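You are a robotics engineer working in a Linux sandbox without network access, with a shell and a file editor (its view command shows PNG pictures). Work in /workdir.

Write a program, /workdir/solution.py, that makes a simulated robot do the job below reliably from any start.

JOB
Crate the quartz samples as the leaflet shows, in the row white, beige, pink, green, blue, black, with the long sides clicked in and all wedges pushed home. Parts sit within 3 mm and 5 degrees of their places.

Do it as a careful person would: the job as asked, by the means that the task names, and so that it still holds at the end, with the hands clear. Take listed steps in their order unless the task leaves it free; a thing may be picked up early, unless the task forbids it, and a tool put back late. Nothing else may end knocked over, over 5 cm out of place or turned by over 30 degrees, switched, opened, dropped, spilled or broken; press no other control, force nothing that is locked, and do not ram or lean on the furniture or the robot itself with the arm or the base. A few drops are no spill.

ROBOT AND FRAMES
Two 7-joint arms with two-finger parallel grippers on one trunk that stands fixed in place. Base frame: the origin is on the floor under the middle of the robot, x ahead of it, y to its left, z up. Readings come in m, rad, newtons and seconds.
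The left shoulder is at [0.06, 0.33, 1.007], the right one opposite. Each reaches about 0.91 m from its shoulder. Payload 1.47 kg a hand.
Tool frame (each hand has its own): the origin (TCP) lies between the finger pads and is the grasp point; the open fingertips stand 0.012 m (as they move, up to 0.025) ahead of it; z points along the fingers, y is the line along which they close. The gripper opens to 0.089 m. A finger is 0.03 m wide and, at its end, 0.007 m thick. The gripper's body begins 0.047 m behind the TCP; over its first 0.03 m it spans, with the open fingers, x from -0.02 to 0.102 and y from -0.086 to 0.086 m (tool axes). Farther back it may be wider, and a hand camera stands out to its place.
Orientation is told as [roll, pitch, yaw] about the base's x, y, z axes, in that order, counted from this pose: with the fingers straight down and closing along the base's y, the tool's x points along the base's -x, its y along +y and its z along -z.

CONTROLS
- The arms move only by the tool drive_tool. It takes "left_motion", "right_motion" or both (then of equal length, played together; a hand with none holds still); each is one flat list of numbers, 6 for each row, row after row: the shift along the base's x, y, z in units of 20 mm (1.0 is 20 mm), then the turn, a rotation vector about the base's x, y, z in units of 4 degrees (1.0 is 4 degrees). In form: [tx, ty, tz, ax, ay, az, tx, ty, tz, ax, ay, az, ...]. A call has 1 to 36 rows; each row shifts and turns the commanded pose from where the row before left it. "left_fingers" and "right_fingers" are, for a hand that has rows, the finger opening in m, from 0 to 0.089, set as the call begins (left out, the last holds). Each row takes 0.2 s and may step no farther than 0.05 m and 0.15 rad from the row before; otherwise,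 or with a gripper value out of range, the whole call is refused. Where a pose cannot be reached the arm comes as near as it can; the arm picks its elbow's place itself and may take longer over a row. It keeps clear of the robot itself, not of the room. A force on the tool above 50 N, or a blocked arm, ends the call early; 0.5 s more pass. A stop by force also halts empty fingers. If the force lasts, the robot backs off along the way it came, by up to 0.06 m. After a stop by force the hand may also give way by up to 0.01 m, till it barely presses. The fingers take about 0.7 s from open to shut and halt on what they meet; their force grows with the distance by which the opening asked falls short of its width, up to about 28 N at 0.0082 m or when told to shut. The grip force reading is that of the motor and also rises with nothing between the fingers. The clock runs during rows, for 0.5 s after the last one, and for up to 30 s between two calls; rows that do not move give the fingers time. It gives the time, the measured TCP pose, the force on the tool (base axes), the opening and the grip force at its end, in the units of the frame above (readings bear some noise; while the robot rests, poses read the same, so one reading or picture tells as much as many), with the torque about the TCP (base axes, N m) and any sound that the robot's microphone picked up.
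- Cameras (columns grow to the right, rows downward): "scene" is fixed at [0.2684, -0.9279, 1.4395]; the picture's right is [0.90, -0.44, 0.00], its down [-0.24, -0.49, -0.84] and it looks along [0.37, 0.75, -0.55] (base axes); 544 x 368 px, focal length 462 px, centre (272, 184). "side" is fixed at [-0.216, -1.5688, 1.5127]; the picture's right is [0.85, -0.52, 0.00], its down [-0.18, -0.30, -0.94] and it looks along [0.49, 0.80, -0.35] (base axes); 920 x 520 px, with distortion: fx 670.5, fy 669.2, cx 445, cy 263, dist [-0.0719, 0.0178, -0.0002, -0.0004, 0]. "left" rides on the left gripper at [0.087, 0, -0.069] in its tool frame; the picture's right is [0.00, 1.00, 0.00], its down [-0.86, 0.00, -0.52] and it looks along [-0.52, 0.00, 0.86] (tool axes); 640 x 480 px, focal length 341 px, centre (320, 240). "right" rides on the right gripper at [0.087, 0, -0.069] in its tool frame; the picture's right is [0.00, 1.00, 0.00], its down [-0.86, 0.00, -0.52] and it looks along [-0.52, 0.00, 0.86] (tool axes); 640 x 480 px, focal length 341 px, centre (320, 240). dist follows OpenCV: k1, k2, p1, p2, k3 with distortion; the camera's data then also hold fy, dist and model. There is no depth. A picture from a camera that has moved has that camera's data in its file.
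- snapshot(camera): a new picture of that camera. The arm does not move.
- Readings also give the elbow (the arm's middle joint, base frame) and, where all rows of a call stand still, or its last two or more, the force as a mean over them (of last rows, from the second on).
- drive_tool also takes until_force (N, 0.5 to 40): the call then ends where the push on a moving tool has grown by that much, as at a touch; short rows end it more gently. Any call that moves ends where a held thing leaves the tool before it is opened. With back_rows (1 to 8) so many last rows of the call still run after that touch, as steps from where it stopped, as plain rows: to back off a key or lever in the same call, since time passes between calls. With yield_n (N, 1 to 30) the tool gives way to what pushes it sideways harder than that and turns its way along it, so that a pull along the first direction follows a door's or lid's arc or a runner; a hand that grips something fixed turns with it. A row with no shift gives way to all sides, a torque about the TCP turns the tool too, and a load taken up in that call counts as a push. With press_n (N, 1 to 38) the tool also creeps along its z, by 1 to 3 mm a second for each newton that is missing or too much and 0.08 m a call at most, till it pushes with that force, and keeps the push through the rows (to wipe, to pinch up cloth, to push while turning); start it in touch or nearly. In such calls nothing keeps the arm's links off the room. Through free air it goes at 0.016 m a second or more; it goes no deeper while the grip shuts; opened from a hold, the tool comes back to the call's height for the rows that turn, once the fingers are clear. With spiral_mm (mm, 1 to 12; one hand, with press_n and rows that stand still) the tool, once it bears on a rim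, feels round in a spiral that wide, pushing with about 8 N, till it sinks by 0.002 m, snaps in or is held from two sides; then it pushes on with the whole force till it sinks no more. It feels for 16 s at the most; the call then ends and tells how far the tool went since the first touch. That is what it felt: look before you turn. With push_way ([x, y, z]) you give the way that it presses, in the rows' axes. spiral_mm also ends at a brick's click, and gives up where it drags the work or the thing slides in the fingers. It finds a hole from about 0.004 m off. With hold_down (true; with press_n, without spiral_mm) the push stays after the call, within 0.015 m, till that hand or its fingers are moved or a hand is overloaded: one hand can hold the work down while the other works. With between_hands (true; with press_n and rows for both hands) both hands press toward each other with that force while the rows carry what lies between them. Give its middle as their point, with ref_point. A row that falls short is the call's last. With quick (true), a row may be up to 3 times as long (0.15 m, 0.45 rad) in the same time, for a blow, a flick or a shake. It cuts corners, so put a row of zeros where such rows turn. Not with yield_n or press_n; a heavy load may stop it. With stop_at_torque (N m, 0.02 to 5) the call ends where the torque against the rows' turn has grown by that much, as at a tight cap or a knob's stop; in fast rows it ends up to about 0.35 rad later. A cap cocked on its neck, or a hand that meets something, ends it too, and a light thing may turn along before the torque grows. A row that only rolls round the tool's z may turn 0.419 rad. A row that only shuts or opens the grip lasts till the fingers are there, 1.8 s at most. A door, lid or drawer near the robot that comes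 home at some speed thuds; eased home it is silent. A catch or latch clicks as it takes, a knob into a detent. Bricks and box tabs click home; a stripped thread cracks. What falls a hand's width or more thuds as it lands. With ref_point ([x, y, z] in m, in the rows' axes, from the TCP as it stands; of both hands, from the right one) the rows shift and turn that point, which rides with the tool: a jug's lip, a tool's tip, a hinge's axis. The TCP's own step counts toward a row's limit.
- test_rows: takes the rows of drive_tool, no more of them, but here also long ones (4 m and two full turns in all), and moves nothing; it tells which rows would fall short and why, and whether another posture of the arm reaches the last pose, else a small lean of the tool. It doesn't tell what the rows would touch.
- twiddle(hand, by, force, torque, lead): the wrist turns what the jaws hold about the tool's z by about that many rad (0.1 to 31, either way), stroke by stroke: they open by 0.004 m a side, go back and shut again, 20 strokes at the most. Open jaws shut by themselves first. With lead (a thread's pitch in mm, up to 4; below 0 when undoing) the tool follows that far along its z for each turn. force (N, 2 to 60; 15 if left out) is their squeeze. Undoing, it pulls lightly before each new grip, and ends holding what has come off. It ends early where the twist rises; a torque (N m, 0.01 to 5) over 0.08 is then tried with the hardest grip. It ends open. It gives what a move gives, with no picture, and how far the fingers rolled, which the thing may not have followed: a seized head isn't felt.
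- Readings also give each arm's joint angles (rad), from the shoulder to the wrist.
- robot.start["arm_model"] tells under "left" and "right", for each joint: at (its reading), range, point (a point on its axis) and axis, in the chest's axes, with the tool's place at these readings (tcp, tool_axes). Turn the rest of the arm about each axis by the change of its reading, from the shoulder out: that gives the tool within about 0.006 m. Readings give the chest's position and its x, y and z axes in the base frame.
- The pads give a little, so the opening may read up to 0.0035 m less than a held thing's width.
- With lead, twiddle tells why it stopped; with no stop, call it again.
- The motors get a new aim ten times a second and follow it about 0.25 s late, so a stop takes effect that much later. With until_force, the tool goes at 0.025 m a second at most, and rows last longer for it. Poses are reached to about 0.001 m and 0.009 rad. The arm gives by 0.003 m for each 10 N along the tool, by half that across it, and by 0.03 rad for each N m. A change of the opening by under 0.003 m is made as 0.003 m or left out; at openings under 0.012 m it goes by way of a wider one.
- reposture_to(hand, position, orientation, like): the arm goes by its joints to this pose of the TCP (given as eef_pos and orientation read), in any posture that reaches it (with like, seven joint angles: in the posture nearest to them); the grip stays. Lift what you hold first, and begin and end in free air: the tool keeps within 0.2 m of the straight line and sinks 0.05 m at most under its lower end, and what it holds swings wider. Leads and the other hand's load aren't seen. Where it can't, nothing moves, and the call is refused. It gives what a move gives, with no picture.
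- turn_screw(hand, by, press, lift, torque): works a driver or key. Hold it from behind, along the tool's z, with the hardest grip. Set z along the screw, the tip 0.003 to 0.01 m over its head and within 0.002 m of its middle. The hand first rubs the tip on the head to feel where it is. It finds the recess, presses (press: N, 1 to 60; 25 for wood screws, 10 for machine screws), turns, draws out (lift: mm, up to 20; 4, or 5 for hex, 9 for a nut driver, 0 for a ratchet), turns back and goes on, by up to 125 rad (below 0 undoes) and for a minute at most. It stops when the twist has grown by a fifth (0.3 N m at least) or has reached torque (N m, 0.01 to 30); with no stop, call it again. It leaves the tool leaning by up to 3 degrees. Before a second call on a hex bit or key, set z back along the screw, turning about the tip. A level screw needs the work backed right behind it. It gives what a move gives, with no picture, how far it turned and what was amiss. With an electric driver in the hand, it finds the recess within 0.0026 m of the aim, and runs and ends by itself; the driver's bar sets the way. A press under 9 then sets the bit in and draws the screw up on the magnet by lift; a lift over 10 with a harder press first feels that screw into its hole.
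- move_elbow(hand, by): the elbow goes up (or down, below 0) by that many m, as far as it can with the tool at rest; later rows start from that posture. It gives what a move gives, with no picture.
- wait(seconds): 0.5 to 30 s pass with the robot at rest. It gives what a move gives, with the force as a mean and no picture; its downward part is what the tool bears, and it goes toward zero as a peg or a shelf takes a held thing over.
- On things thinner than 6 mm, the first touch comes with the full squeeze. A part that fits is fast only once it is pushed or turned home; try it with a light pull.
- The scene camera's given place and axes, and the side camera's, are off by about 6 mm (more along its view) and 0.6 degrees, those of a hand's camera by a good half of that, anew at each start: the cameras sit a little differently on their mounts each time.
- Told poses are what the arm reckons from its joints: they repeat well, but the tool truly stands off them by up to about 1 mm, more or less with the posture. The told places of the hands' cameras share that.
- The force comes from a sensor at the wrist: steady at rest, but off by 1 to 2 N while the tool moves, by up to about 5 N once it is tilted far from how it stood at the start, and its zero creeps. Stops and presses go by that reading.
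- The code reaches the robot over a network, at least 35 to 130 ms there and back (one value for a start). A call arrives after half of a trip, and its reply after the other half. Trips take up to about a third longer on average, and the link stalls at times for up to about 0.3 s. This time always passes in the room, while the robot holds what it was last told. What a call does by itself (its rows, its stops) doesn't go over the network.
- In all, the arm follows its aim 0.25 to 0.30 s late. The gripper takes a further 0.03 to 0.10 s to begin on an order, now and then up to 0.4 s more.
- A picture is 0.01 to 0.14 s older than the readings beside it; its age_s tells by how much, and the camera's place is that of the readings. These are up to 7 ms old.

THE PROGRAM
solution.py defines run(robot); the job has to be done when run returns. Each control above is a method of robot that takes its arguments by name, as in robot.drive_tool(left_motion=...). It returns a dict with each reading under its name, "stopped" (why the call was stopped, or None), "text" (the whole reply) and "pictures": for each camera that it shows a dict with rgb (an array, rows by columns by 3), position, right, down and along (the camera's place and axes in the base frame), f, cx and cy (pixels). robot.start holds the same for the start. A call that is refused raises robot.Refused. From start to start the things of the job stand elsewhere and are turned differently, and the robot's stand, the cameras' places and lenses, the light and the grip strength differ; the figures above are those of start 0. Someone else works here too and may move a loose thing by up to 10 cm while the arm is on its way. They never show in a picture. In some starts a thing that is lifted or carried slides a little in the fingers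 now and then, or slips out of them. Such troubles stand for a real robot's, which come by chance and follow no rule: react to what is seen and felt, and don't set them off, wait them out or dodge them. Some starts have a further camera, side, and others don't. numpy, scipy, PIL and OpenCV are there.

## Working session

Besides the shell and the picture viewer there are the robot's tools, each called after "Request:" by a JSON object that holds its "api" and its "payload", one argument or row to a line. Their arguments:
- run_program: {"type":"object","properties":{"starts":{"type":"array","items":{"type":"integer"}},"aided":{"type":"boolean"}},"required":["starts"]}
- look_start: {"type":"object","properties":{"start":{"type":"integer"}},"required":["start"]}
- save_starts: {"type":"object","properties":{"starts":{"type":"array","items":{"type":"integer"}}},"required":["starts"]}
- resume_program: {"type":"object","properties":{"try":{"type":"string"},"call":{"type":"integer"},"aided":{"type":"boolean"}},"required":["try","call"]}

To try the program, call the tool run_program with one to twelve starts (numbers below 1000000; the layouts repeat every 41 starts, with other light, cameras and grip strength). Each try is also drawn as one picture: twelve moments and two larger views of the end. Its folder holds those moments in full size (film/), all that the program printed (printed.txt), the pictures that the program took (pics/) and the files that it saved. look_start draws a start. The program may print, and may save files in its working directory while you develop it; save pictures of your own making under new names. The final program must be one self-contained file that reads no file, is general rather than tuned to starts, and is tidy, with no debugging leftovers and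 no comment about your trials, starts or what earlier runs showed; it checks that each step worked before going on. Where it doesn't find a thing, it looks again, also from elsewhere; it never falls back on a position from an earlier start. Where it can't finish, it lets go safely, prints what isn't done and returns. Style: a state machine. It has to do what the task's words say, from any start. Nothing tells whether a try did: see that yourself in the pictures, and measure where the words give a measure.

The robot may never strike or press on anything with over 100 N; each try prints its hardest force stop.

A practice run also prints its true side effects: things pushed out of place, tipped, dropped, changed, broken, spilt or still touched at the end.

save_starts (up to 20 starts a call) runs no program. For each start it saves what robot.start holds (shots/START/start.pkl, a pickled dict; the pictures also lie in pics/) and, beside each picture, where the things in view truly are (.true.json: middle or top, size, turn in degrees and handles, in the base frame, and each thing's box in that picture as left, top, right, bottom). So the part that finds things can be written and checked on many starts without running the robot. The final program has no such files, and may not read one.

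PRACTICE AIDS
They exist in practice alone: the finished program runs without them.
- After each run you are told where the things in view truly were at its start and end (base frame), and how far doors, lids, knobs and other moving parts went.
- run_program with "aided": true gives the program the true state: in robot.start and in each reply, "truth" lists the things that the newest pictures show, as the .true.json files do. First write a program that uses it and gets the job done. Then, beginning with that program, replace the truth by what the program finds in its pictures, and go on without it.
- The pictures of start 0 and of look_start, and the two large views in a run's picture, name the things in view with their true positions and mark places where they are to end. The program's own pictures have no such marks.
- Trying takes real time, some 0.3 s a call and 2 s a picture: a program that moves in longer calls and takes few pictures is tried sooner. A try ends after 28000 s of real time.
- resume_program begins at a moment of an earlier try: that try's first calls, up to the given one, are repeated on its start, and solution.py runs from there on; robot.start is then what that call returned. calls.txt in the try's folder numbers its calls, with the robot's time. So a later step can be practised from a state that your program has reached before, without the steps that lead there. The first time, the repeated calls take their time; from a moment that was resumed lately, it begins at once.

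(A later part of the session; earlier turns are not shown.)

Request:
{"api": "resume_program", "payload": {
  "try": "027_start25",
  "call": 308
}}

```text
start 25: the program ran to its end; ended at 1935 s after 350 calls; force stops 0; side effects: none; picture: runs/029_start25/film.png
truly, at the start (base frame, m): notched comb middle [0.4, 0.07, 0.766], turned -90.0 degrees; short crate end middle [0.462, 0.38, 0.798], turned 0.0 degrees; padded batten middle [0.715, 0.531, 0.747], turned -4.0 degrees; notched comb middle [0.444, 0.07, 0.766], turned -90.0 degrees; short crate end middle [0.638, 0.38, 0.798], turned 0.0 degrees; padded batten middle [0.79, 0.09, 0.747], turned 54.0 degrees; white quartz sample middle [0.575, -0.145, 0.786], turned -90.0 degrees; beige quartz sample middle [0.425, -0.145, 0.786], turned -90.0 degrees; pink quartz sample middle [0.675, -0.145, 0.786], turned -90.0 degrees; green quartz sample middle [0.475, -0.145, 0.786], turned -90.0 degrees; blue quartz sample middle [0.625, -0.145, 0.786], turned -90.0 degrees; black quartz sample middle [0.525, -0.145, 0.786], turned -90.0 degrees; slotted crate lid middle [0.567, -0.373, 0.753], turned 109.0 degrees; red crate wedge middle [0.54, 0.549, 0.75], turned 146.0 degrees; red crate wedge middle [0.378, 0.286, 0.75], turned 174.0 degrees; red crate wedge middle [0.524, 0.301, 0.75], turned 24.0 degrees
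truly, at the end (base frame, m): notched comb middle [0.549, 0.071, 0.785], turned -90.0 degrees; short crate end middle [0.575, -0.034, 0.828], turned 0.0 degrees; padded batten middle [0.715, 0.531, 0.747], turned -4.0 degrees; notched comb middle [0.601, 0.071, 0.785], turned 90.0 degrees; short crate end middle [0.575, 0.174, 0.828], turned 0.0 degrees; padded batten middle [0.707, 0.262, 0.747], turned 0.0 degrees; white quartz sample middle [0.576, 0.153, 0.824], turned -1.0 degrees; beige quartz sample middle [0.576, 0.12, 0.824], turned 0.0 degrees; pink quartz sample middle [0.576, 0.087, 0.824], turned 180.0 degrees; green quartz sample middle [0.575, 0.054, 0.824], turned 180.0 degrees; blue quartz sample middle [0.576, 0.021, 0.824], turned 180.0 degrees; black quartz sample middle [0.575, -0.012, 0.824], turned -1.0 degrees; slotted crate lid middle [0.567, -0.373, 0.753], turned 109.0 degrees; red crate wedge middle [0.54, 0.549, 0.75], turned 146.0 degrees; red crate wedge middle [0.378, 0.286, 0.75], turned 174.0 degrees; red crate wedge middle [0.524, 0.301, 0.75], turned 24.0 degrees
[-0.    0.51  0.86]
== #323 fetch sample fetch-astray w12: right tilt-50 lean0 tw0 x66 z33 open22 cost6.3
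   fit hand 2 0.39 92 slid 0.71 96 [-0.1  0.4 -0.4 -0.  -1.6  0.1] ACROSS
   SLID 338 None
   fit hand 2 0.7 87 slid 0.72 85 [-0.3  0.2  0.1 -0.   0.2  0.1] ACROSS
peck 346 None 15.2
STOCK sample False 22 [ 426.4 -144.2  785.8] [0. 0. 1.]
   fit hand 2 0.48 100 slid 0.54 100 [-0.8  0.2 -0.3  0.   0.4  0.1] ACROSS
DROP 379 blue sample 0.25 [ 624. -139.  866.]
   #380 t=1098 r2 fingers=0.016 [ 622.2 -138.4  937. ] F=[0.0, -0.3, 0.2] w=15.6 heard: thud
Trouble in carry: the sample has left the fingers
   ^ 382
STOCK sample True 4 [ 673.8 -202.1  760. ] [-0.15  0.96  0.22]
== #399 HAND fetch sample fetch-astray w80: right tilt180 lean-90 tw0 x-30 z40 open89 cost5.3
   fit hand 2 0.55 116 slid 0.61 118 [ 0.8 -0.1 -0.5 -0.   0.2  0. ] ACROSS
== #411 blue sample fetch-astray w12: left tilt-8 lean0 tw0 x21 z72 open36 cost0.8
   fit hand 2 0.51 83 slid 0.59 83 [ 0.5 -0.   0.2  0.  -0.4  0.1] ACROSS
DROP 443 black sample 1.0 [576. -13. 842.]
Trouble in carry: the sample has left the fingers
   ^ 446
STOCK sample True 22 [573.6 -12.4 823.8] [0.   0.01 1.  ]
== #464 black sample fetch-astray w12: left tilt0 lean0 tw0 x0 z70 open22 cost0.6
   fit hand 2 0.42 96 slid 0.52 96 [-1.1 -0.3 -0.3 -0.   0.8 -0. ] ACROSS
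   SLID 475 black sample
DROP 492 far long side 0 [552. 425. 789.]
Trouble in carry: the long side has left the fingers
   ^ 495
STOCK long side False 22 [552.3 424.4 818.6] [0. 0. 1.]
STOCK batten False 0 [714.9 529.3 747.5] [-0.01  0.06  1.  ]
   fit hand 2 0.63 410 slid 0.64 409 [-1.2  0.2  0.1 -0.   0.2  0.2] ACROSS
DROP 550 near long side 1.0 [523.  69. 795.]
Trouble in carry: the long side has left the fingers
   ^ 553
STOCK long side True 10 [522.8  69.4 839.5] [0.   0.01 1.  ]
== #568 near long side fetch-astray w9: left tilt-8 lean0 tw0 x-8 z126 open33 cost0.6
   fit hand 2 0.62 370 slid 0.63 371 [ 0.7 -0.1 -0.1  0.  -0.   0.1] ACROSS
DROP 603 right end 0.5 [614. 223. 956.]
   #604 t=1764 l2 fingers=0.0128 [ 612.2  223.2 1071.3] F=[0.2, 0.0, 0.9] w=13.2 heard: thud
Trouble in carry: the end has left the fingers
   ^ 606
STOCK end True 0 [579.9 226.3 791.9] [0. 0. 1.]
== #622 left end fetch-astray w9: left tilt0 lean0 tw0 x0 z114 open33 cost0.7
   fit hand 2 0.58 245 slid 0.67 245 [ 0.7  0.2 -0.7 -0.  -0.3  0. ] ACROSS
Not done: far batten, near batten, lid, far right wedge, far left wedge, near right wedge, near left wedge.
real 1174.5380709171295
```

```bash
cd /workdir; ls; wc -l src/*; cat tools/build.sh; ls runs | tail -20
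```

```text
pics
runs
shots
solution.py
src
src_022
start0
tools
view
   156 src/a_geom.py
   280 src/b_model.py
   433 src/c_vision.py
   250 src/d_arm.py
   320 src/e_scene.py
   268 src/f_plan.py
   107 src/g_rescue.py
   645 src/h_job.py
   105 src/y_dev.py
     3 src/z_always.py
    20 src/z_drop.py
    25 src/z_exp1.py
    69 src/z_exp2.py
     9 src/z_one.py
     3 src/z_run.py
  2693 total
#!/bin/bash
# usage: build.sh [tail [run call]]
cd /workdir
if [ -z "$1" ]; then cat src/[a-x]_*.py | grep -v '# DEV$' | cat -s > solution.py
else cat src/[a-x]_*.py src/y_dev.py src/$1.py > solution.py; fi
if [ -n "$2" ]; then python3 - $2 $3 >> solution.py <<'PY'
import pickle,sys,zlib,base64
st=pickle.load(open(f'/workdir/runs/{sys.argv[1]}/states.pkl','rb')); n=int(sys.argv[2])
print("STATE='"+base64.b64encode(zlib.compress(pickle.dumps((n,*st[n])))).decode()+"'")
print('resume at',n,st[n][0],file=sys.stderr)
PY
fi
if [ -n "$4" ]; then echo "FIRST=\"$4\"" >> solution.py; fi
python3 -c "import ast;ast.parse(open('/workdir/solution.py').read())"; wc -l solution.py
020_start0
020_start12
020_start29
021_start29
022_start0
022_start12
022_start38
022_start8
023_start40
023_start53
023_start55
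023_start63
023_start71
023_start79
024_start40
025_start40
026_start40
027_start25
028_start25
029_start25
```

```bash
cd /workdir; cat src/h_job.py
```

```text
# --------------------------------------------------------------------------
# Moving about and looking
# --------------------------------------------------------------------------

class Trouble(Exception):
    """A step did not work."""


class NoWay(Trouble):
    """There is no free way to a pose; nothing has moved."""


class Worker:
    """Both arms, their cameras, and the scene that they move in."""

    def __init__(self, robot):
        self.robot = robot
        self.arms = left, right = Arm(robot, "left"), Arm(robot, "right")
        left.partner, right.partner = right, left
        self.scene = None

    def picture(self, arm, data):
        blinds = [finger_boxes(arm.width).grown(2 * MM).at(arm.pose), arm.partner.boxes()]
        return Picture(data, arm, Boxes.joined(blinds))

    def look(self, arm):
        picture = self.picture(arm, self.robot.snapshot(camera=arm.name)["pictures"][arm.name])
        arm.agree_with(picture)
        return picture

    def obstacles(self, arm):
        return Boxes.joined([self.scene.obstacles(arm.held), arm.partner.boxes().grown(0.02)])

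    def route(self, arm, goal, width, rounds):
        """A free way for the hand and for what it holds, even if that slides down on the way."""
        hand = [hand_boxes(round(width, 3))]
        for sag in (0, arm.held.kind.hover * MM - Router.MARGIN) if arm.held else ():
            hand.append(arm.held.kind.shape.boxes.at(inverse(arm.pose) @ shifted(arm.held_pose(), -sag * UP)))
        return Router(arm, Boxes.joined(hand), self.obstacles(arm), arm.pose, goal).find(rounds)

    def travel(self, arm, goal, fingers=None, rounds=400):
        """Go to a pose; the fingers narrow before the hand leaves, and widen when it has arrived."""
        arm.raise_elbow()
        narrow = fingers is not None and bool(fingers < arm.width - 3 * MM)
        poses = self.route(arm, goal, fingers if narrow else arm.width, rounds)
        if poses is None:
            raise NoWay("there is no free way")
        if not arm.follow([arm.pose] * 2 * narrow + poses, rest=1, fingers=fingers if narrow else None):
            raise Trouble(f"stopped on the way: {arm.stopped}")
        arm.fell_short = not arm.is_at(goal, 6 * MM)
        if arm.fell_short:
            raise Trouble("the arm fell short")
        if fingers is not None and fingers > arm.width + 2 * MM:
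            arm.rest(2, fingers=fingers)

    def straighten(self, arm):
        """Rise clear of things and take up the easy posture again."""
        arm.fell_short = False
        arm.nudge(np.r_[0.04 * unit(arm.shoulder - arm.pose[:3, 3])[:2], max(1.1 - arm.pose[2, 3], 0)], pace=0.015)
        arm.reposture(shifted(arm.parking, 0.08 * UP))

    def park(self, arm):
        if not arm.is_at(arm.parking, 0.03):
            self.travel(arm, arm.parking)
        if arm.is_twisted():
            arm.reposture(arm.parking)

    def take_turn(self, arm):
        """Get the other arm out of the way, unless it holds something out, and this one into a good posture."""
        if not arm.partner.held:
            self.park(arm.partner)
        if arm.is_twisted():
            self.park(arm)

    def views(self, arm, target, distances, asides=(0, -22, 22)):
        """Free tool poses from which the arm's camera sees a target, the steepest and easiest first."""
        obstacles, solids = self.obstacles(arm), self.scene.solids().grown(-2 * MM)
        views = [view for view in viewpoints(arm, target, distances, asides)
                 if arm.boxes(view, hand_boxes(WIDE_OPEN)).clearance(obstacles) > 0.012]
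        return sorted(views, key=lambda view: slope_of_view(view, target) + 0.3 * abs(arm.roll(view))
                      + solids.hide((view @ CAMERA_IN_TOOL)[:3, 3], target[None], 0.02)[0])

    def look_at(self, target, distances, count=1, arm=None):
        """Pictures of a target from as different sides as the nearer arm can manage."""
        arm = arm or min(self.arms, key=lambda arm: np.linalg.norm(arm.shoulder - target))
        self.take_turn(arm)
        views = self.views(arm, target, distances)
        views = views[:1] + [view for view in views[1:] if slope_of_view(view, target) < 42 * DEG]
        chosen = views[:1]
        for _ in range(min(count, len(views)) - 1):
            chosen.append(max(views, key=lambda view: min(np.linalg.norm(view[:3, :3] - c[:3, :3]) for c in chosen)))
        pictures = []
        for view in sorted(chosen, key=lambda view: arm.roll(view) * np.sign(-arm.roll(arm.pose))):
            with contextlib.suppress(NoWay):
                self.travel(arm, view, WIDE_OPEN)
                pictures.append(self.look(arm))
        return pictures

    def look_across(self, holder):
        """A picture, face on, of what one hand holds, by the other hand; none if that can't get there."""
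        arm, part = holder.partner, holder.held
        points, screens = apply(part.pose, part.kind.shape.points), Boxes.joined([self.scene.solids(part), holder.boxes()])

        def worth(view):
            eye = (view @ CAMERA_IN_TOOL)[:3, 3]
            facing = min(abs(unit(eye - part.middle) @ holder.pose[:3, 1]), 0.8)
            return facing * np.mean(~screens.hide(eye, points)) / np.linalg.norm(eye - part.middle) ** 0.5

        views = self.views(arm, part.middle, (0.22, 0.28, 0.35), (0, -22, 22, -45, 45))
        for view in sorted(views, key=worth, reverse=True)[:6]:
            with contextlib.suppress(NoWay):
                self.travel(arm, view, WIDE_OPEN, 30)
                break
        else:
            return []
        picture = self.look(arm)
        self.park(arm)
        return [picture]

    def move_crate(self, pose):
        self.scene.move_crate(pose)

    def follow_crate(self, pictures):
        """Bring the crate's pose up to date; tell whether the pictures leave it without doubt."""
        fit = self.scene.fit_crate(pictures)
        self.debug("crate", pictures, None, self.scene.crate, fit)  # DEV
        if fit.count > 60 and fit.share > 0.42:
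            self.move_crate(fit.pose)
        return fit.count <= 60 or fit.share > 0.42

    def line_up(self, picture):
        """Take out the small difference between the hands' cameras, so that a picture agrees on where the crate is."""
        fit = self.scene.fit_crate([picture])
        self.debug("crate across", [picture], None, self.scene.crate, fit)  # DEV
        if fit.count > 60 and fit.share > 0.42:
            if distance_between(fit.pose, self.scene.crate) < 3.5 * MM:
                picture.told = self.scene.crate @ inverse(fit.pose) @ picture.told
            else:
                self.move_crate(fit.pose)

    def refit(self, part, pictures, slack, spans=(10, 6, 4, 2.5, 1.5, 1.5), pivot=None):
        fit = fit_edges(part.kind.shape, part.pose, pictures, self.scene.solids(part), slack, spans, pivot)
        self.debug("part", pictures, part, part.pose, fit)  # DEV
        return fit

    def debug(self, *args):  # DEV
        pass  # DEV


# --------------------------------------------------------------------------
# The job, as a state machine: each state does its step and returns the next state
# --------------------------------------------------------------------------

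SURVEY = [((-70, 160), (140, 130), (120, 430), (-70, 450)), ((-70, -140), (150, -130), (20, -430))]
WHOLE_BENCH = (0, 0, 0.34, 0.64)
TRIES = 12                 # for each seat
PECKS = [(0, 0), (0, 0.7), (0, -0.7), (1, 0), (-1, 0), (0, 1.5), (0, -1.5), (0.9, 0.9), (-0.9, -0.9), (0.9, -0.9), (-0.9, 0.9)]


class Job(Worker):
    def __init__(self, robot):
        super().__init__(robot)
        self.seats = leaflet_steps()
        self.plan = None
        self.pictures = []
        self.last_seen = None      # where to begin a search
        self.searches = 0
        self.shaken = False        # something has gone wrong since the crate was last looked over

    def waiting(self):
        """The seats that are next in the leaflet's order and take like parts."""
        seats = [seat for seat in self.seats if not seat.part]
        return [seat for seat in seats if (seat.kind, seat.colour) == (seats[0].kind, seats[0].colour)]

    def step(self):
        """The seat against which troubles count."""
        return (self.waiting() or self.seats[-1:])[0]

    def run(self, state=None):
        state = state or self.get_ready
        while state:
            try:
                state = state()
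            except (Trouble, self.robot.Refused) as trouble:
                print(f"Trouble in {state.__name__}: {trouble}")
                print("   ^", self.robot.n)  # DEV
                self.step().tries += 1
                self.step().failed_grips += [self.plan.grip] if self.plan else []
                state = None if state == self.finish else self.finish if self.step().tries > TRIES + 2 else self.recover
        undone = ", ".join(str(seat) for seat in self.seats if not seat.part)
        print(f"Not done: {undone}." if undone else "The samples are crated.")

    # ---- getting to know the bench

    def get_ready(self):
        """Find the base in the first pictures, or else from above the bench."""
        station = find_base([self.picture(arm, self.robot.start["pictures"][arm.name]) for arm in self.arms])
        for arm in self.arms:
            arm.reposture(arm.parking)
        near, _, right, left, top = BASE_REGION
        for y in (0, left / 2, right / 2):
            if station is None:
                self.scene = Scene(frame((near + 0.25, y, top)), np.eye(4), [])
                station = find_base(self.look_at(self.scene.at(50, 0, 0), (0.36, 0.42), 2))
        self.scene = None if station is None else Scene(station, station, [])
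        if not self.scene:
            raise Trouble("the base doesn't show")
        return self.calibrate

    def calibrate(self):
        """Find how each camera sits on its mount, and make both arms agree on where the base is."""
        scene, stations, self.pictures = self.scene, [], []
        for arm, spots in zip(self.arms, SURVEY):
            pictures = self.look_at(scene.at(0, 0, 0), (0.23, 0.29), 5, arm)
            stations.append(calibrate(arm, pictures, scene.station, Boxes.of([])))
            if stations[-1] is None:
                raise Trouble("the base doesn't show well enough")
            scene.station = scene.crate = stations[0]
            shift = stations[0][:3, 3] - stations[-1][:3, 3] - arm.bias
            arm.bias = arm.bias + shift
            arm.shift_readings(shift)
            for x, y in spots:
                pictures += self.look_at(scene.at(x, y, BENCH_Z), (0.36, 0.42), 1, arm)
            self.pictures += pictures
        return self.survey

    def survey(self):
        scene, pictures = self.scene, self.pictures
        scene.leaflet = find_leaflet(pictures, scene.station)
        find_laid_out(scene, pictures, scene.region(*WHOLE_BENCH))
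        name_colours(scene, pictures)
        scene.surveyed, self.pictures = True, []
        return self.search if any(map(scene.missing, KIT)) else self.go_on()

    def clear_the_way(self):
        """Bring nearer now what would be out of reach, or hemmed in, once the crate stands."""
        for kind in FETCHING_HOLDS:
            later = self.scene.foreseen(self.seats, kind)
            seats = [seat for seat in self.seats if seat.kind is kind]
            parts = [part for part in self.scene.parts if part.kind is kind]
            plans = [plan for plan in match_up(later, self.arms, parts, seats) if plan.cost < AWKWARD]
            parts = [part for part in parts if all(plan.part is not part for plan in plans)]
            for part, seat in zip(parts, [seat for seat in seats if all(plan.seat is not seat for plan in plans)]):
                self.plan = None if part.fetched else plan_fetching(self.scene, later, self.arms, part, seat)
                if self.plan:
                    return self.approach
        return self.choose

    # ---- one part after the other

    def go_on(self):
        if self.step().tries >= TRIES:
            return self.finish
        if self.last_seen is not None:
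            return self.search
        if any(part.astray for part in self.scene.parts):
            return self.rescue
        if self.shaken or not self.waiting():
            return self.inspect
        return self.choose if self.seats[0].part else self.clear_the_way

    def choose(self):
        """Plan the leaflet's next step."""
        seats = self.waiting()
        parts = [part for part in self.scene.parts if not part.seated and seats[0].takes(part)]
        if not parts:
            return self.search
        plans = match_up(self.scene, self.arms, parts, seats) or (
            plan_fetching(self.scene, self.scene, self.arms, part, seats[0]) for part in parts if part.kind in FETCHING_HOLDS)
        self.plan = next(filter(None, plans), None)
        if not self.plan:
            parts[0].astray = True
            return self.rescue
        return self.approach

    def approach(self):
        """Bring the hand close to the part, and see exactly where it is."""
        plan = self.plan
        arm, part = plan.arm, plan.part
        self.take_turn(arm)
        self.travel(arm, shifted(plan.pick, plan.run_up), plan.opening)
        pictures = [self.look(arm)]
        fit = self.refit(part, pictures, slack_of(part, 4, 4))
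        if part.sunk and not part.astray and fit.share < 0.6:
            fit = fit_along(part.kind.shape, part.pose, pictures, self.scene.solids(part), slack_of(part, 3, 3))
        if fit.is_sure(0.45 if part.sunk or part.kind is LID else 0.65) or (fit.share > 0.4 and (part.sought or part.astray)):
            part.pose = fit.pose
        elif arm.partner.held:
            self.check_hold(arm.partner)
        elif not (part.astray and fit.count < 12):
            self.lose(part)
            raise Trouble(f"the {part.kind.name} isn't seen where it was")
        part.sought = False
        return self.grip if plan.grip.width else self.shove

    def close_in(self):
        """Bring the fingers gently to their place at the part."""
        plan = self.plan
        arm, start = plan.arm, shifted(plan.pick, plan.run_up)
        plan.part.misses += 1
        arm.follow([start, shifted(plan.pick, 0.04 * unit(plan.run_up))], pace=0.015)
        if not arm.follow([plan.pick], pace=0.005, until_force=4):
            arm.nudge(MM * unit(plan.run_up))
        if not arm.is_at(plan.pick, 4.5 * MM):
            self.back_off(f"the fingers met something on their way to the {plan.part.kind.name}")

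    def back_off(self, why):
        """Leave a part that could not be taken; it may have moved."""
        plan = self.plan
        plan.arm.held = None
        plan.arm.rest(3, fingers=plan.opening)
        plan.arm.follow([shifted(plan.pick, plan.run_up)], pace=0.01)
        self.last_seen = None if plan.arm.partner.held else plan.part.middle
        raise Trouble(why)

    def grip(self):
        """Take the part, from where it rests or from the other hand."""
< truncated lines 319-327 >
...), miss[3:] * (0, 1, 0))
        if giver.held:
            self.let_go(giver, giver.width + 0.012)
            part.pose = arm.held_pose()
            self.park(giver)
        elif not arm.follow([shifted(taken, shift) for shift in lift_of(part, plan.grip)], pace=0.005, until_force=20):
            self.check_hold(arm)
            arm.follow([taken], pace=0.005, until_force=30)
            self.back_off(f"the {part.kind.name} doesn't come free")
        part.sunk, part.misses = 0, 0
        return self.carry

    def move_crate(self, pose):
        if self.plan and self.plan.seat:
            change = pose @ inverse(self.scene.crate)
            self.plan.goal, self.plan.entry = change @ self.plan.goal, change[:3, :3] @ self.plan.entry
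        super().move_crate(pose)

    def see_hold(self, arm, in_doubt=False):
        """Look where the crate is and how the part sits in the hand.

        A hand's own camera sees its part edge on; if that may have slid, the other hand has a look.
        """
        self.check_hold(arm)
        part, pictures = arm.held, [self.look(arm)]
        part.pose = arm.held_pose()
        self.follow_crate(pictures)

        def fits(margin):
            kept, slid = fit_in_hand(part.kind, part.pose, arm.grasp, pictures, self.scene.solids(part))
            apart = distance_between(kept.pose @ arm.grasp, slid.pose @ arm.grasp)
            return (slid, True) if apart > margin and slid.share > kept.share + 0.06 else (kept, False)

        fit, has_slid = fits(1.8 * MM)
        in_doubt = in_doubt or globals().get("ALWAYS")  # DEV
        if in_doubt or has_slid or fit.share < 0.4:
            pictures = self.look_across(arm) + pictures
            if len(pictures) == 1:
                return
            self.line_up(pictures[0])
            fit, has_slid = fits(1.3 * MM)
            print("   SLID" if has_slid else "      kept", self.robot.n, self.plan.seat)  # DEV
        self.debug("part", pictures, part, part.pose, fit)  # DEV
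        if fit.share > 0.4:
            part.pose, arm.grasp = fit.pose, inverse(fit.pose) @ arm.pose

    def carry(self):
        """Bring the part before its place."""
        plan = self.plan
        arm, part = plan.arm, plan.part
        self.travel(arm, shifted(plan.goal, plan.entry) @ arm.grasp)
        if plan.seat or part.astray:
            self.see_hold(arm, in_doubt=part.astray)
        if plan.handing:
            return self.hand_over
        if np.linalg.norm(step_between(arm.held_pose(), shifted(plan.goal, plan.entry))[0]) > 15 * MM:
            self.travel(arm, shifted(plan.goal, plan.entry) @ arm.grasp)
        return self.put_down if not plan.seat else self.push_in if part.kind is WEDGE else self.lower

    def level_axes(self):
        """Along the place, across it and up."""
        return frame(rotvec=(0, 0, yaw_of(self.plan.goal)))[:3, :3]

    def hold_at(self, along, across, height):
        """The tool's pose with the held part so many mm off its place."""
        return shifted(self.plan.goal, self.level_axes() @ (along, across, height) * MM) @ self.plan.arm.grasp

    def off_place(self):
        """By how many mm the held part is off its place: along, across and above it."""
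        arm = self.plan.arm
        self.check_hold(arm)
        print("   at", np.round(offset_from(self.plan.goal, arm.held_pose()) / np.repeat([MM, DEG], 3), 1))  # DEV
        return step_between(self.plan.goal, arm.held_pose())[0] @ self.level_axes() / MM

    def sink(self, enough):
        """Lower the part to within so many mm of its place; where it bears on a rim, lift it and try a little aside."""
        arm, kind = self.plan.arm, self.plan.part.kind
        rim = self.plan.entry[2] / MM - kind.hover
        for aside in PECKS:
            arm.follow([self.hold_at(*aside, rim + 8), self.hold_at(*aside, -4)], pace=0.004, until_force=6)
            if self.off_place()[2] > enough and aside in PECKS[::7]:
                self.see_hold(arm, in_doubt=True)
            height = self.off_place()[2]
            if height <= enough:
                return
            print("peck", self.robot.n, self.plan.seat, round(height, 1))  # DEV
            rim = min(rim, height)
            arm.nudge(8 * MM * UP, pace=0.004)
        raise Trouble(f"the {kind.name} doesn't go in")

    def put_down(self):
        """Set the part down on the bench, or in a stand."""
        plan = self.plan
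        part = plan.part
        self.sink(8)
        self.let_go(plan.arm, min(plan.grip.span + 0.01, plan.opening))
        part.pose, part.fetched = shifted(plan.goal, (part.pose - plan.goal)[:3, 3] * (1, 1, 0)), not part.astray
        take_stock(part, self.scene)
        fit = self.refit(part, [self.look(plan.arm)], slack_of(part, 8, 15))
        if fit.share > 0.4:
            part.pose = fit.pose
        return self.go_on()

    def lower(self):
        self.sink(4)
        return self.click_in if self.plan.part.kind is SIDE else self.release

    def click_in(self):
        """Press a long side down harder and harder, till it is heard to snap in."""
        arm = self.plan.arm
        for force in (16, 24, 31, 38, 38):
            if not arm.snapped:
                arm.rest(6, press_n=force, yield_n=2, push_way=[0, 0, -1])
                self.off_place()  # DEV
        arm.rest(4, press_n=2, yield_n=2, push_way=[0, 0, -1])
        if not arm.snapped:
            raise Trouble(f"the {self.plan.seat} doesn't click in")
        return self.release

    def push_in(self):
        """Slide a wedge through its lug till its head meets the lug; more would only shove the crate."""
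        arm = self.plan.arm
        for _ in range(3):
            for along, height, pace in ((-WEDGE.sunk_in - 3, 2.5, 0.004), (-18, 0.8, 0.003), (-4, 0.2, 0.003), (3.5, 0, 0.001)):
                if not arm.follow([self.hold_at(along, 0, height)], pace=pace, until_force=6):
                    break
            if abs(self.off_place()[0]) > 1.5:
                self.see_hold(arm, in_doubt=True)
            if self.off_place()[0] > -1.5:
                return self.release
            self.withdraw()
        raise Trouble(f"the {self.plan.seat} doesn't go home")

    def let_go(self, arm, opening):
        """Open the fingers and back away from the part."""
        part = arm.held
        part.pose, arm.held = arm.held_pose(), None
        arm.rest(3, fingers=opening)
        obstacles = [self.scene.obstacles(None if part.astray else part), arm.partner.boxes()]
        way = way_out(arm, arm.pose, opening, Boxes.joined(obstacles))[0]
        arm.nudge(0.03 * UP if way is None else way, pace=0.012, rest=1)

    def release(self):
        plan = self.plan
        self.let_go(plan.arm, plan.grip.width + 0.006)
        plan.part.pose, plan.part.seated, plan.part.astray = plan.goal, True, False
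        plan.seat.part = plan.part
        return self.check

    def sits_well(self, part, pictures, within=2.3 * MM):
        fit = self.refit(part, pictures, (3, 1, 1, 1, 1, 2), (8, 5, 3, 2, 1.5, 1.5))
        middle = frame(part.kind.shape.middle)
        miss = offset_from(part.pose @ middle, fit.pose @ middle)
        return fit.is_sure(0.4) and np.linalg.norm(miss[:3]) < within and np.linalg.norm(miss[3:]) < 4 * DEG

    def check(self):
        """See that the part sits in its place, from above as well if the first picture leaves a doubt."""
        arm, seat = self.plan.arm, self.plan.seat
        pictures = [self.look(arm)]
        if not (self.follow_crate(pictures) and self.sits_well(seat.part, pictures)):
            print("second look", self.robot.n, seat)  # DEV
            pictures = self.look_at(seat.part.middle, (0.22, 0.28), 2, arm)
            self.follow_crate(pictures)
            if seat.kind is not SIDE and not self.sits_well(seat.part, pictures):
                self.unseat(seat, pictures)
        self.searches = 0
        return self.go_on()

    def inspect(self):
        """Look over the loose parts that lie open in the crate: after a trouble, and at the end."""
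        filled = [seat for seat in self.seats if seat.part and seat.kind in (SAMPLE, BATTEN, LID, WEDGE)]
        seats = [seat for seat in filled if seat.kind is filled[-1].kind]
        if seats:
            pictures = self.look_at(np.mean([seat.part.middle for seat in seats], 0), (0.22, 0.28), 3)
            self.follow_crate(pictures)
            for seat in seats:
                if not self.sits_well(seat.part, pictures, 2.8 * MM):
                    self.unseat(seat, pictures)
        self.shaken = False
        return self.go_on() if self.waiting() else self.finish

    # ---- when things go wrong

    def check_hold(self, arm):
        if arm.has_dropped():
            raise Trouble(f"the {arm.held.kind.name} has left the fingers")

    def lose(self, part):
        self.scene.parts.remove(part)
        self.last_seen = part.middle

    def unseat(self, seat, pictures):
        """Find where a part that is off its place sits, so that it can be taken up again."""
        part, seat.part = seat.part, None
        fit = fit_along(part.kind.shape, part.pose, pictures, self.scene.solids(part), (3, 2, 3, 2, 2, 4))
        part.pose, part.seated = fit.pose, False
        take_stock(part, self.scene)
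        if not fit.is_sure():
            self.lose(part)
        raise Trouble(f"the {seat} isn't in its place")

    def recover(self):
        """Get the hands free, so that the step can be tried anew."""
        if not (self.scene and self.scene.surveyed):
            return self.calibrate if self.scene else self.get_ready
        self.shaken = True
        for arm in self.arms:
            if arm.held and arm.has_dropped():
                arm.held.pose = arm.held_pose()
                self.lose(arm.held)
                arm.held = None
                arm.nudge(0.06 * UP, pace=0.012, until_force=10)
            if arm.held and arm is self.plan.arm:
                self.withdraw()
            if arm.fell_short:
                self.straighten(arm)
        return self.put_away if any(arm.held for arm in self.arms) else self.go_on()

    def withdraw(self):
        """Draw the held part out of its seat, if it is there."""
        plan = self.plan
        along, across, height = self.off_place()
        back, _, up = plan.entry @ self.level_axes() / MM
        if back - 8 < along < 8 and abs(across) < 8 and -8 < height < up:
            plan.arm.follow([self.hold_at(min(along, back), across, z) for z in (height, up)], pace=0.008)

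    def put_away(self):
        """Find a place for a part that a hand holds and can't seat."""
        arm = next(arm for arm in self.arms if arm.held)
        part, width = arm.held, arm.width + 2 * MM
        part.pose, part.astray = arm.held_pose(), True
        self.park(arm.partner)
        self.see_hold(arm, in_doubt=True)
        holding = Plan(arm, part, Grip(arm.grasp, width, 0, np.eye(4), width), 0, width + 0.006)
        plan = easiest([(0, holding)], ways_on(self.scene, self.arms, part, []))
        if not plan:
            raise Trouble(f"there is no place for the {part.kind.name}")
        self.plan = plan
        return self.carry

    def search(self):
        """Look for what has gone astray: round where it was last seen, else all over the bench."""
        scene = self.scene
        self.searches += 1
        if self.searches > 5:
            return self.finish
        if self.last_seen is not None:
            x, y, z = apply(inverse(scene.station), self.last_seen) / MM
            target, region = scene.at(x, y, (z + 2 * BENCH_Z) / 3), scene.region(x, y, 0.22, 0.22)
            distances = ((0.26, 0.32), (0.36, 0.44))[self.searches > 1]
            near, far = sorted(self.arms, key=lambda arm: np.linalg.norm(arm.shoulder - target))
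            pictures = self.look_at(target, distances, 4, near) + self.look_at(target, distances, 2, far)
        else:
            pictures = [picture for arm, spots in zip(self.arms, SURVEY) for x, y in spots
                        for picture in self.look_at(scene.at(x, y, BENCH_Z), (0.36, 0.42), 2, arm)]
            region = scene.region(*WHOLE_BENCH)
        self.follow_crate(pictures)
        forget_moved(scene, pictures)
        for kind in filter(scene.missing, KIT):
            find_anywhere(kind, scene, pictures, region, [seat for seat in self.seats if not seat.part])
        name_colours(scene, pictures)
        if not any(map(scene.missing, KIT)):
            self.searches = 0
        if self.searches != 1:
            self.last_seen = None
        return self.go_on()

    def seats_for(self, part):
        return [seat for seat in self.waiting() if seat.takes(part)]

    def rescue(self):
        """Plan how a part that has fallen is taken up again, or else shoved to where it can be."""
        scene, step = self.scene, self.step()
        part = next(part for part in scene.parts if part.astray)
        step.tries += 1
        self.plan = (part.misses > 1 and plan_shoving(scene, self.arms, part)
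                     or plan_rescue(scene, self.arms, part, self.seats_for(part), step.failed_grips)
                     or plan_shoving(scene, self.arms, part))
        if not self.plan:
            self.lose(part)
            raise Trouble(f"there is no way to take up the {part.kind.name}")
        return self.approach

    def hand_over(self):
        """Plan how the other hand takes the part that is held out."""
        giver, part = self.plan.arm, self.plan.part
        giving = giver.boxes().grown(HANDS_APART - 3 * MM)
        takings = list(ways_to_take([giver.partner], part, upright_grips(part.kind), self.step().failed_grips,
                                    Boxes.joined([self.scene.obstacles(part), giving])))
        plan = easiest(takings, upright_aims(self.scene, part, self.seats_for(part)))
        if not plan:
            raise Trouble(f"the other hand can't take the {part.kind.name}")
        self.plan = plan
        return self.approach

    def shove(self):
        """Push a part along with the fingertips; it is then looked for anew."""
        plan = self.plan
        arm, back = plan.arm, unit(plan.entry)
        arm.rest(3, fingers=0)
        self.close_in()
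        arm.nudge(-plan.entry - 5 * MM * back, pace=0.005, until_force=6)
        plan.part.pose = arm.pose @ inverse(plan.grip.pose)
        self.lose(plan.part)
        arm.follow([shifted(arm.pose, 6 * MM * back + share * plan.run_up) for share in (0, 1.5)], pace=0.01)
        return self.search

    def finish(self):
        """Set down what a hand may still hold, and take the hands away."""
        for arm in self.arms:
            if arm.held:
                arm.nudge((self.scene.bench - arm.pose[2, 3]) * UP, pace=0.005, until_force=3)
                self.let_go(arm, arm.width + 0.01)
        for arm in self.arms if self.scene else ():
            self.park(arm)


def run(robot):
    Job(robot).run()
```

```bash
cd /workdir; sed -n 315,330p src/h_job.py; cat src/g_rescue.py; cat src/y_dev.py src/z_drop.py src/z_run.py src/z_one.py
```

```text
        raise Trouble(why)

    def grip(self):
        """Take the part, from where it rests or from the other hand."""
        plan = self.plan
        arm, part, giver = plan.arm, plan.part, plan.arm.partner
        self.close_in()
        arm.rest(3, fingers=0)
        if not -4 * MM < arm.width - plan.grip.width < max(2 * MM, plan.grip.span - plan.grip.width):
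            self.back_off(f"the fingers didn't shut on the {part.kind.name}")
        miss, taken = offset_from(plan.pick, arm.pose), arm.pose
        arm.held, arm.held_width, arm.snapped = part, arm.width, False
        arm.grasp = plan.grip.pose @ frame(miss[:3] * (1, 0, 1), miss[3:] * (0, 1, 0))
        if giver.held:
            self.let_go(giver, giver.width + 0.012)
            part.pose = arm.held_pose()


# --------------------------------------------------------------------------
# Planning for a part that has fallen
# --------------------------------------------------------------------------

HANDS_APART = 0.008        # the least gap between the two hands


def aim_at_bench(scene, part, rest, cost):
    spots = free_spots(scene, scene, part, rest)
    return Aim(spots[::len(spots) // 90 + 1], part.kind.hover * MM * UP, scene.obstacles(part), cost)


def upright_aims(scene, part, seats):
    """Where a part can go upright: to one of the seats, or else to a free stand or spot to wait there."""
    aims = [aim_at_seat(scene, part, seat) for seat in seats]
    if part.kind not in STANDS_OF:
        return aims + [aim_at_bench(scene, part, np.eye(4), 3)]
    goals = [scene.station @ stand @ spot(0, 0, 0, yaw) for stand in STANDS_OF[part.kind] for yaw in (0, 180)]
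    goals = [goal for goal in goals if is_room_for(replace(part, pose=goal), scene, part)]
    return aims + [Aim(goals, (STAND_DEPTH + part.kind.hover) * MM * UP, scene.obstacles(part), 3)]


class Meeting:
    """The aim of holding a part out, so that the other hand can take it by an upright grip."""
    cost = 3

    def __init__(self, scene, arms, part, aims):
        self.part, self.obstacles, self.bench = part, scene.obstacles(part), scene.bench
        self.endings = {arm: endings(arm, part, aims) for arm in arms}

    def finish(self, plan, bound=np.inf):
        """A plan completed by a pose for the meeting; None if none keeps its cost under the bound."""
        giver, grasp, best = plan.arm, plan.grip.pose, None
        for ending in self.endings[giver.partner]:
            grip, cost = ending.grip.pose, plan.cost + self.cost + ending.cost / 2
            if cost < bound and grasp[:3, 2] @ grip[:3, 2] > -0.45 and self.hands_fit(plan.grip, ending.grip):
                place_cost, pose = self.place((plan, ending), bound - cost)
                if pose is not None:
                    bound = cost + place_cost
                    best = replace(plan, cost=bound, goal=pose, entry=np.zeros(3), handing=True)
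        return best

    @staticmethod
    def hands_fit(*grips):
        """Whether either hand can come to the part and leave it while the other holds it."""
        return all(hand_boxes(round(min(own.width + 0.016, WIDE_OPEN), 3)).at(own.pose @ frame((0, 0, -back)))
                   .clearance(hand_boxes(round(other.width, 3)).at(other.pose)) > HANDS_APART + 4 * MM
                   for back in (0, 0.03, 0.06) for own, other in (grips, grips[::-1]))

    def place(self, plans, bound):
        """Cost and pose of the easiest and lowest place where both hands come down on the part from their own sides."""
        grasp, grip = (plan.grip.pose for plan in plans)
        up = -unit(grasp[:3, 2] + grip[:3, 2])
        left = plans[0].arm.side * (apply(grasp, -WRIST_BEHIND * UP) - apply(grip, -WRIST_BEHIND * UP))
        ahead = unit(np.cross(left, up))
        between = frame((grasp[:3, 3] + grip[:3, 3]) / 2)
        between[:3, :3] = np.c_[ahead, np.cross(up, ahead), up]
        options = []
        for x, y, height, yaw in itertools.product((0.4, 0.48), (0, -0.1, 0.1), (0.1, 0.15, 0.2, 0.26), (0, -30, 30, -60, 60)):
            pose = frame((x, y, self.bench + height), (0, 0, yaw * DEG)) @ inverse(between)
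            cost = 6 * height + abs(yaw) / 60
            for plan in plans:
                tool = pose @ plan.grip.pose
                cost += strain(plan.arm, tool) + (max(40 - plan.arm.bend(tool) / DEG, 0) / 12) ** 2
            if cost < bound:
                options.append((cost, pose))
        for cost, pose in sorted(options, key=lambda option: option[0]):
            giving, taking = (plan.arm.boxes(pose @ plan.grip.pose, hand_boxes(plan.grip.width)) for plan in plans)
            whole = Boxes.joined([giving, taking, self.part.kind.shape.boxes.at(pose)])
            if whole.clearance(self.obstacles, 0.04) > 0.03 and giving.clearance(taking) > HANDS_APART:
                return cost, pose
        return np.inf, None


def ways_on(scene, arms, part, seats):
    """All the aims for a part in a hand: upright at once or by way of the other hand, or else laid on a free spot."""
    aims = upright_aims(scene, part, seats)
    lying = [aim_at_bench(scene, part, rest, 11 - 3 * rest[2, 2]) for rest in part.kind.resting_poses() if rest[2, 2] < 0.5]
    return aims + [Meeting(scene, arms, part, aims)] + lying


def plan_rescue(scene, arms, part, seats, failed_grips):
    """The easiest way to take up a fallen part and bring it on, or None."""
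    grips = upright_grips(part.kind) + loose_grips(part.kind)
    takings = list(ways_to_take(arms, part, grips, failed_grips, scene.obstacles(part)))
    return takings and easiest(takings, ways_on(scene, arms, part, seats)) or None


def plan_shoving(scene, arms, part):
    """A push that brings a part which can't be gripped into the open, or None; never twice quite the same."""
    things, obstacles, plans = scene.things(part), scene.obstacles(part), []
    x, y, _ = part.pose[:3, np.abs(part.pose[2, :3]).argmin()]
    for heading in math.atan2(y, x) + np.arange(12) * np.pi / 6:
        way, rooms = np.array([math.cos(heading), math.sin(heading), 0]), []
        for length in np.arange(0.01, 0.16, 0.01):
            moved = part.boxes.at(frame(length * way + 4 * MM * UP))
            near_edge = way[0] < 0 and part.middle[0] + length * way[0] < scene.at(-195, 0, 0)[0]
            if near_edge or moved.clearance(obstacles) < -0.06 * length:
                break
            rooms.append((moved.clearance(things) + 0.03 * length, length))
        if rooms:
            room, length = max(rooms)
            aim = Aim([shifted(part.pose, length * way)], -length * way, obstacles, 4 - 100 * room + Router.random.uniform(0, 1))
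            plans.append(easiest(ways_to_take(arms, part, pushing_grips(part, way), [], obstacles), [aim]))
    return min(filter(None, plans), key=lambda plan: plan.cost, default=None)
import pickle, time, base64, copy, zlib
np.set_printoptions(precision=2, suppress=True, linewidth=200)
LOG=None
_print=print
def print(*a,**k):
    t=' '.join(map(str,a))
    if LOG: LOG.write(t+'\n'); LOG.flush()
    if 'SLID' in t or 'ACROSS' in t or (t.startswith('==') and 'fetch' in t) or not 'heard: snap' in t and not t.startswith(('==','   fit','-- ','      ','   stand','   at','   found')): _print(t)
class Spy:
    def __init__(s, robot, first=0):
        s.robot=robot; s.start=robot.start; s.Refused=robot.Refused; s.n=first; s.truth=robot.start.get('truth',[]); s.t0=time.time(); s.log=LOG
    def __getattr__(s, name):
        if name.startswith('__') or name=='robot': raise AttributeError(name)
        f=getattr(s.robot,name)
        def call(**kw):
            r=f(**kw); s.n+=1
            if 'truth' in r: s.truth=r['truth']
            if name=='drive_tool':
                h='left' if 'left_motion' in kw else 'right'
                opts=' '.join(f'{k.split("_")[-1]}={np.round(v,4)}' for k,v in kw.items() if not k.endswith('motion'))
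                extra=dict.fromkeys(l.split('; the commanded')[0].replace('the force on the tool changed by as much as was asked','FORCE').replace(' hand)',')') for l in r['text'].split('\n') if not l.startswith(('left_','right_','clock','chest')) and 'joints allow' not in l and 'stops so far' not in l)
                line=f"   #{s.n} t={r['clock']:.0f} {h[0]}{len(kw[h+'_motion'])//6} {opts} {np.round(np.array(r[h+'_eef_pos'])*1000,1)} F={r[h+'_force']} w={r[h+'_grip_width']*1000:.1f} "+' | '.join(extra).replace('stopped in ','').replace(f'({h})','')
                s.log.write(line+f" g={r[h+'_grasp_force']} T={r[h+'_torque']} J={np.round(np.array(r[h+'_joint angles'])/DEG).astype(int)}\n")
                if any('FORCE' not in e for e in extra): print(line)
            elif name in('reposture_to','move_elbow'): s.log.write(f"   #{s.n} t={r['clock']} {name} pos={np.array(r[kw['hand']+'_eef_pos'])*1000} {kw['hand']} J={np.round(np.array(r[kw['hand']+'_joint angles'])/DEG).astype(int)} {r['stopped']}\n")
            elif name!='snapshot': print(f"   #{s.n} {name} {kw if name!='test_rows' else r['text']}")
            return r
        return call
def mmdeg(v): return np.array(v)/np.repeat([MM,DEG],3)
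def draw(pic,items,obst=None,k=2):
    im=cv2.resize(np.ascontiguousarray(pic.rgb[...,::-1]),None,fx=k,fy=k,interpolation=cv2.INTER_CUBIC)
    for it in items:
        shape,pose=it[:2]; col=it[2] if len(it)>2 else (0,255,0)
        idx=visible_edges(pic,shape,pose,obst or Boxes.of([]))
        if len(idx):
            px,n=edge_lines(pic,shape,pose,idx)
            for p,nn in zip(px,n):
                t=np.array([nn[1],-nn[0]])*1.5; a=((p+0.5)*k-0.5+t)*16; b=((p+0.5)*k-0.5-t)*16
                cv2.line(im,tuple(a.astype(int)),tuple(b.astype(int)),col,1,cv2.LINE_AA,4)
    return im
def part_from_truth(t):
    c=np.array(t['centre']); n=t['name']; yaw=t['yaw']*DEG
    if 'wedge' in n:
        p=frame(c,(0,0,yaw+np.pi/2))@frame((-0.015,0,-0.010)); return Part(WEDGE,p)
    if 'batten' in n: return Part(BATTEN,frame(c,(0,0,yaw))@frame((0,0,-0.0075)))
    if 'lid' in n: return Part(LID,frame(c,(0,0,yaw))@frame((0,0,-0.0135)))

class Pk(pickle.Pickler):
    def persistent_id(s,o):
        if isinstance(o,Kind): return 'K'+o.name
        if isinstance(o,Spy): return 'robot'
class Upk(pickle.Unpickler):
    def persistent_load(s,i): return s.robot if i=='robot' else {k.name:k for k in (COMB,SAMPLE,SIDE,END,BATTEN,LID,WEDGE)}[i[1:]]
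    def find_class(s,m,n): return globals()[n] if n in ('Arm','Scene','Part','Seat','Plan','Grip','Boxes') else super().find_class(m,n)
def freeze(o):
    import sys,types,io
    m=types.ModuleType('devmod'); sys.modules['devmod']=m
    for c in (Arm,Scene,Part,Seat,Plan,Grip,Boxes): c.__module__='devmod'; setattr(m,c.__name__,c)
    f=io.BytesIO(); Pk(f).dump(o); return f.getvalue()
def thaw(b,robot):
    import io
    u=Upk(io.BytesIO(b)); u.robot=robot; return u.load()
def desc(pl):
    g=pl.grip; z=g.pose[:3,2]
    return f"{pl.seat or ('HAND ' if pl.handing else 'SHOVE ' if not g.width else '')+'fetch '+pl.part.kind.name}{' fetch-astray w%.0f'%(g.width*1000) if pl.part.astray else ''}: {pl.arm.name} tilt{np.degrees(np.arctan2(z[0],-z[2])):.0f} lean{np.degrees(np.arcsin(z[1])):.0f} tw{yaw_of(g.nudge)/DEG:.0f} x{g.pose[0,3]*1000:.0f} z{g.pose[2,3]*1000:.0f} open{pl.opening*1000:.0f} cost{pl.cost:.1f}"
class DevJob(Job):
    STATES='get_ready calibrate survey clear_the_way choose approach grip carry put_away rescue hand_over shove put_down lower click_in push_in release check search recover inspect finish'.split()
    def __init__(s,robot):
        super().__init__(robot)
        for n in dir(Job):
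            if n in s.STATES or n in getattr(Job,'MORE',()): setattr(s,n,s.wrap(n,getattr(s,n)))
    def wrap(s,n,f):
        def g():
            if n=='approach': s.robot.doing=desc(s.plan).split(':')[0]; print(f'== #{s.robot.n}',desc(s.plan))
            else: print('--',n,s.robot.n)
            if n not in('get_ready','calibrate','survey'):
                d={k:v for k,v in s.__dict__.items() if not callable(v) and k not in('robot','pictures')}
                s.robot.states.setdefault(s.robot.n,(n,freeze(d)))
            if n=='search' and s.last_seen is None and s.seats[0].part and globals().get('STOP_LOST'): print('STOP: lost'); return None
            if n=='clear_the_way':
                for p in s.scene.parts:
                    if p.kind in FETCHING_HOLDS: print('     ',p.kind.name,np.round(p.pose[:3,3]*1000),round(yaw_of(p.pose)/DEG))
                print('     ',[p.colour for p in s.scene.parts if p.colour],'station',s.scene.station[:3,3]*1000)
            return f()
        g.__name__=n
        return g
    def debug(s,tag,pictures,part,guess,fit):
        print(f'   fit {tag}',mmdeg(offset_from(guess,fit.pose)).round(1),f'share {fit.share:.2f} n {fit.count} doubt',mmdeg(fit.doubt).round(1), *(['crate-station',mmdeg(offset_from(s.scene.station,fit.pose))[[0,1,2,5]].round(1)] if part is None else []))
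        if part is not None:
            cv2.imwrite(f'ov_{s.robot.n:03d}.jpg',draw(pictures[0],[(part.kind.shape,fit.pose)]+[(BASE,s.scene.crate,(255,0,0))],Boxes.joined([s.scene.solids(part).grown(-0.0003)])),[1,80])
def dev_run(robot,state=None,cls=None,first=None):
    global LOG; LOG=open('log.txt','w')
    spy=Spy(robot); spy.states={}; job=(cls or DevJob)(spy); st=None
    if state:
        spy.n,name,b=pickle.loads(zlib.decompress(base64.b64decode(state)))
        job.__dict__.update(thaw(b,spy))
        for a in job.arms:
            if not hasattr(a,'offset'): a.offset=a.bias+np.array({'left':[1.48,0.33,0.09],'right':[0.58,0.85,-0.09]}[a.name])*MM
        for a in job.arms: a.snapped=getattr(a,'snapped',False); a.read(robot.start); a.parking=Arm(robot,a.name).parking if 'arm_model' in robot.start else tool_pose([0.55, a.side * 0.56, 1.07, 0, -0.05, np.pi + a.side * 0.4])
        job.arms[0].partner,job.arms[1].partner=job.arms[1],job.arms[0]
        for x in job.seats: x.failed_grips=[]
        for a in job.arms: a.held_width=getattr(a,'held_width',a.width)
        st=getattr(job,first or name)
    try: job.run(st)
    finally: pickle.dump(spy.states,open('states.pkl','wb')); print('real',time.time()-spy.t0)
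class Dropper(DevJob):
    """Lets each part fall once, by opening the fingers at a chosen share of its way."""
    def carry(s):
        plan=s.plan; arm=plan.arm; key=s.seats.index(s.step())
        done=s.__dict__.setdefault('dropped',set())
        if plan.seat and key in DROPS and key not in done:
            done.add(key); share=DROPS[key]
            poses=s.route(arm,shifted(plan.goal,plan.entry)@arm.grasp,arm.width,400)
            cut=poses[:int(share*len(poses))]
            if cut: arm.follow(cut,rest=1)
            print('DROP',s.robot.n,plan.seat,share,np.round(arm.held_pose()[:3,3]*1000))
            arm.rest(2,fingers=arm.width+0.004); arm.nudge(0.045*UP,pace=0.02); arm.rest(3,fingers=0)
            s.check_hold(arm)
        return super().carry()
    def check(s):
        nxt=super().check()
        return nxt if sum(bool(x.part) for x in s.seats)<UNTIL else None
def run(robot):
    dev_run(robot,globals().get('STATE'),Dropper,first=globals().get('FIRST'))
STOP_LOST=True
def run(robot):
    dev_run(robot,globals().get('STATE'),first=globals().get('FIRST'))
STOP_LOST=True
class One(DevJob):
    def check(s):
        s.left=getattr(s,'left',COUNT)-1
        nxt=super().check()
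        return nxt if s.left else None
def run(robot):
    dev_run(robot,globals().get('STATE'),One,first=globals().get('FIRST'))
STOP_LOST=True
COUNT=1
```

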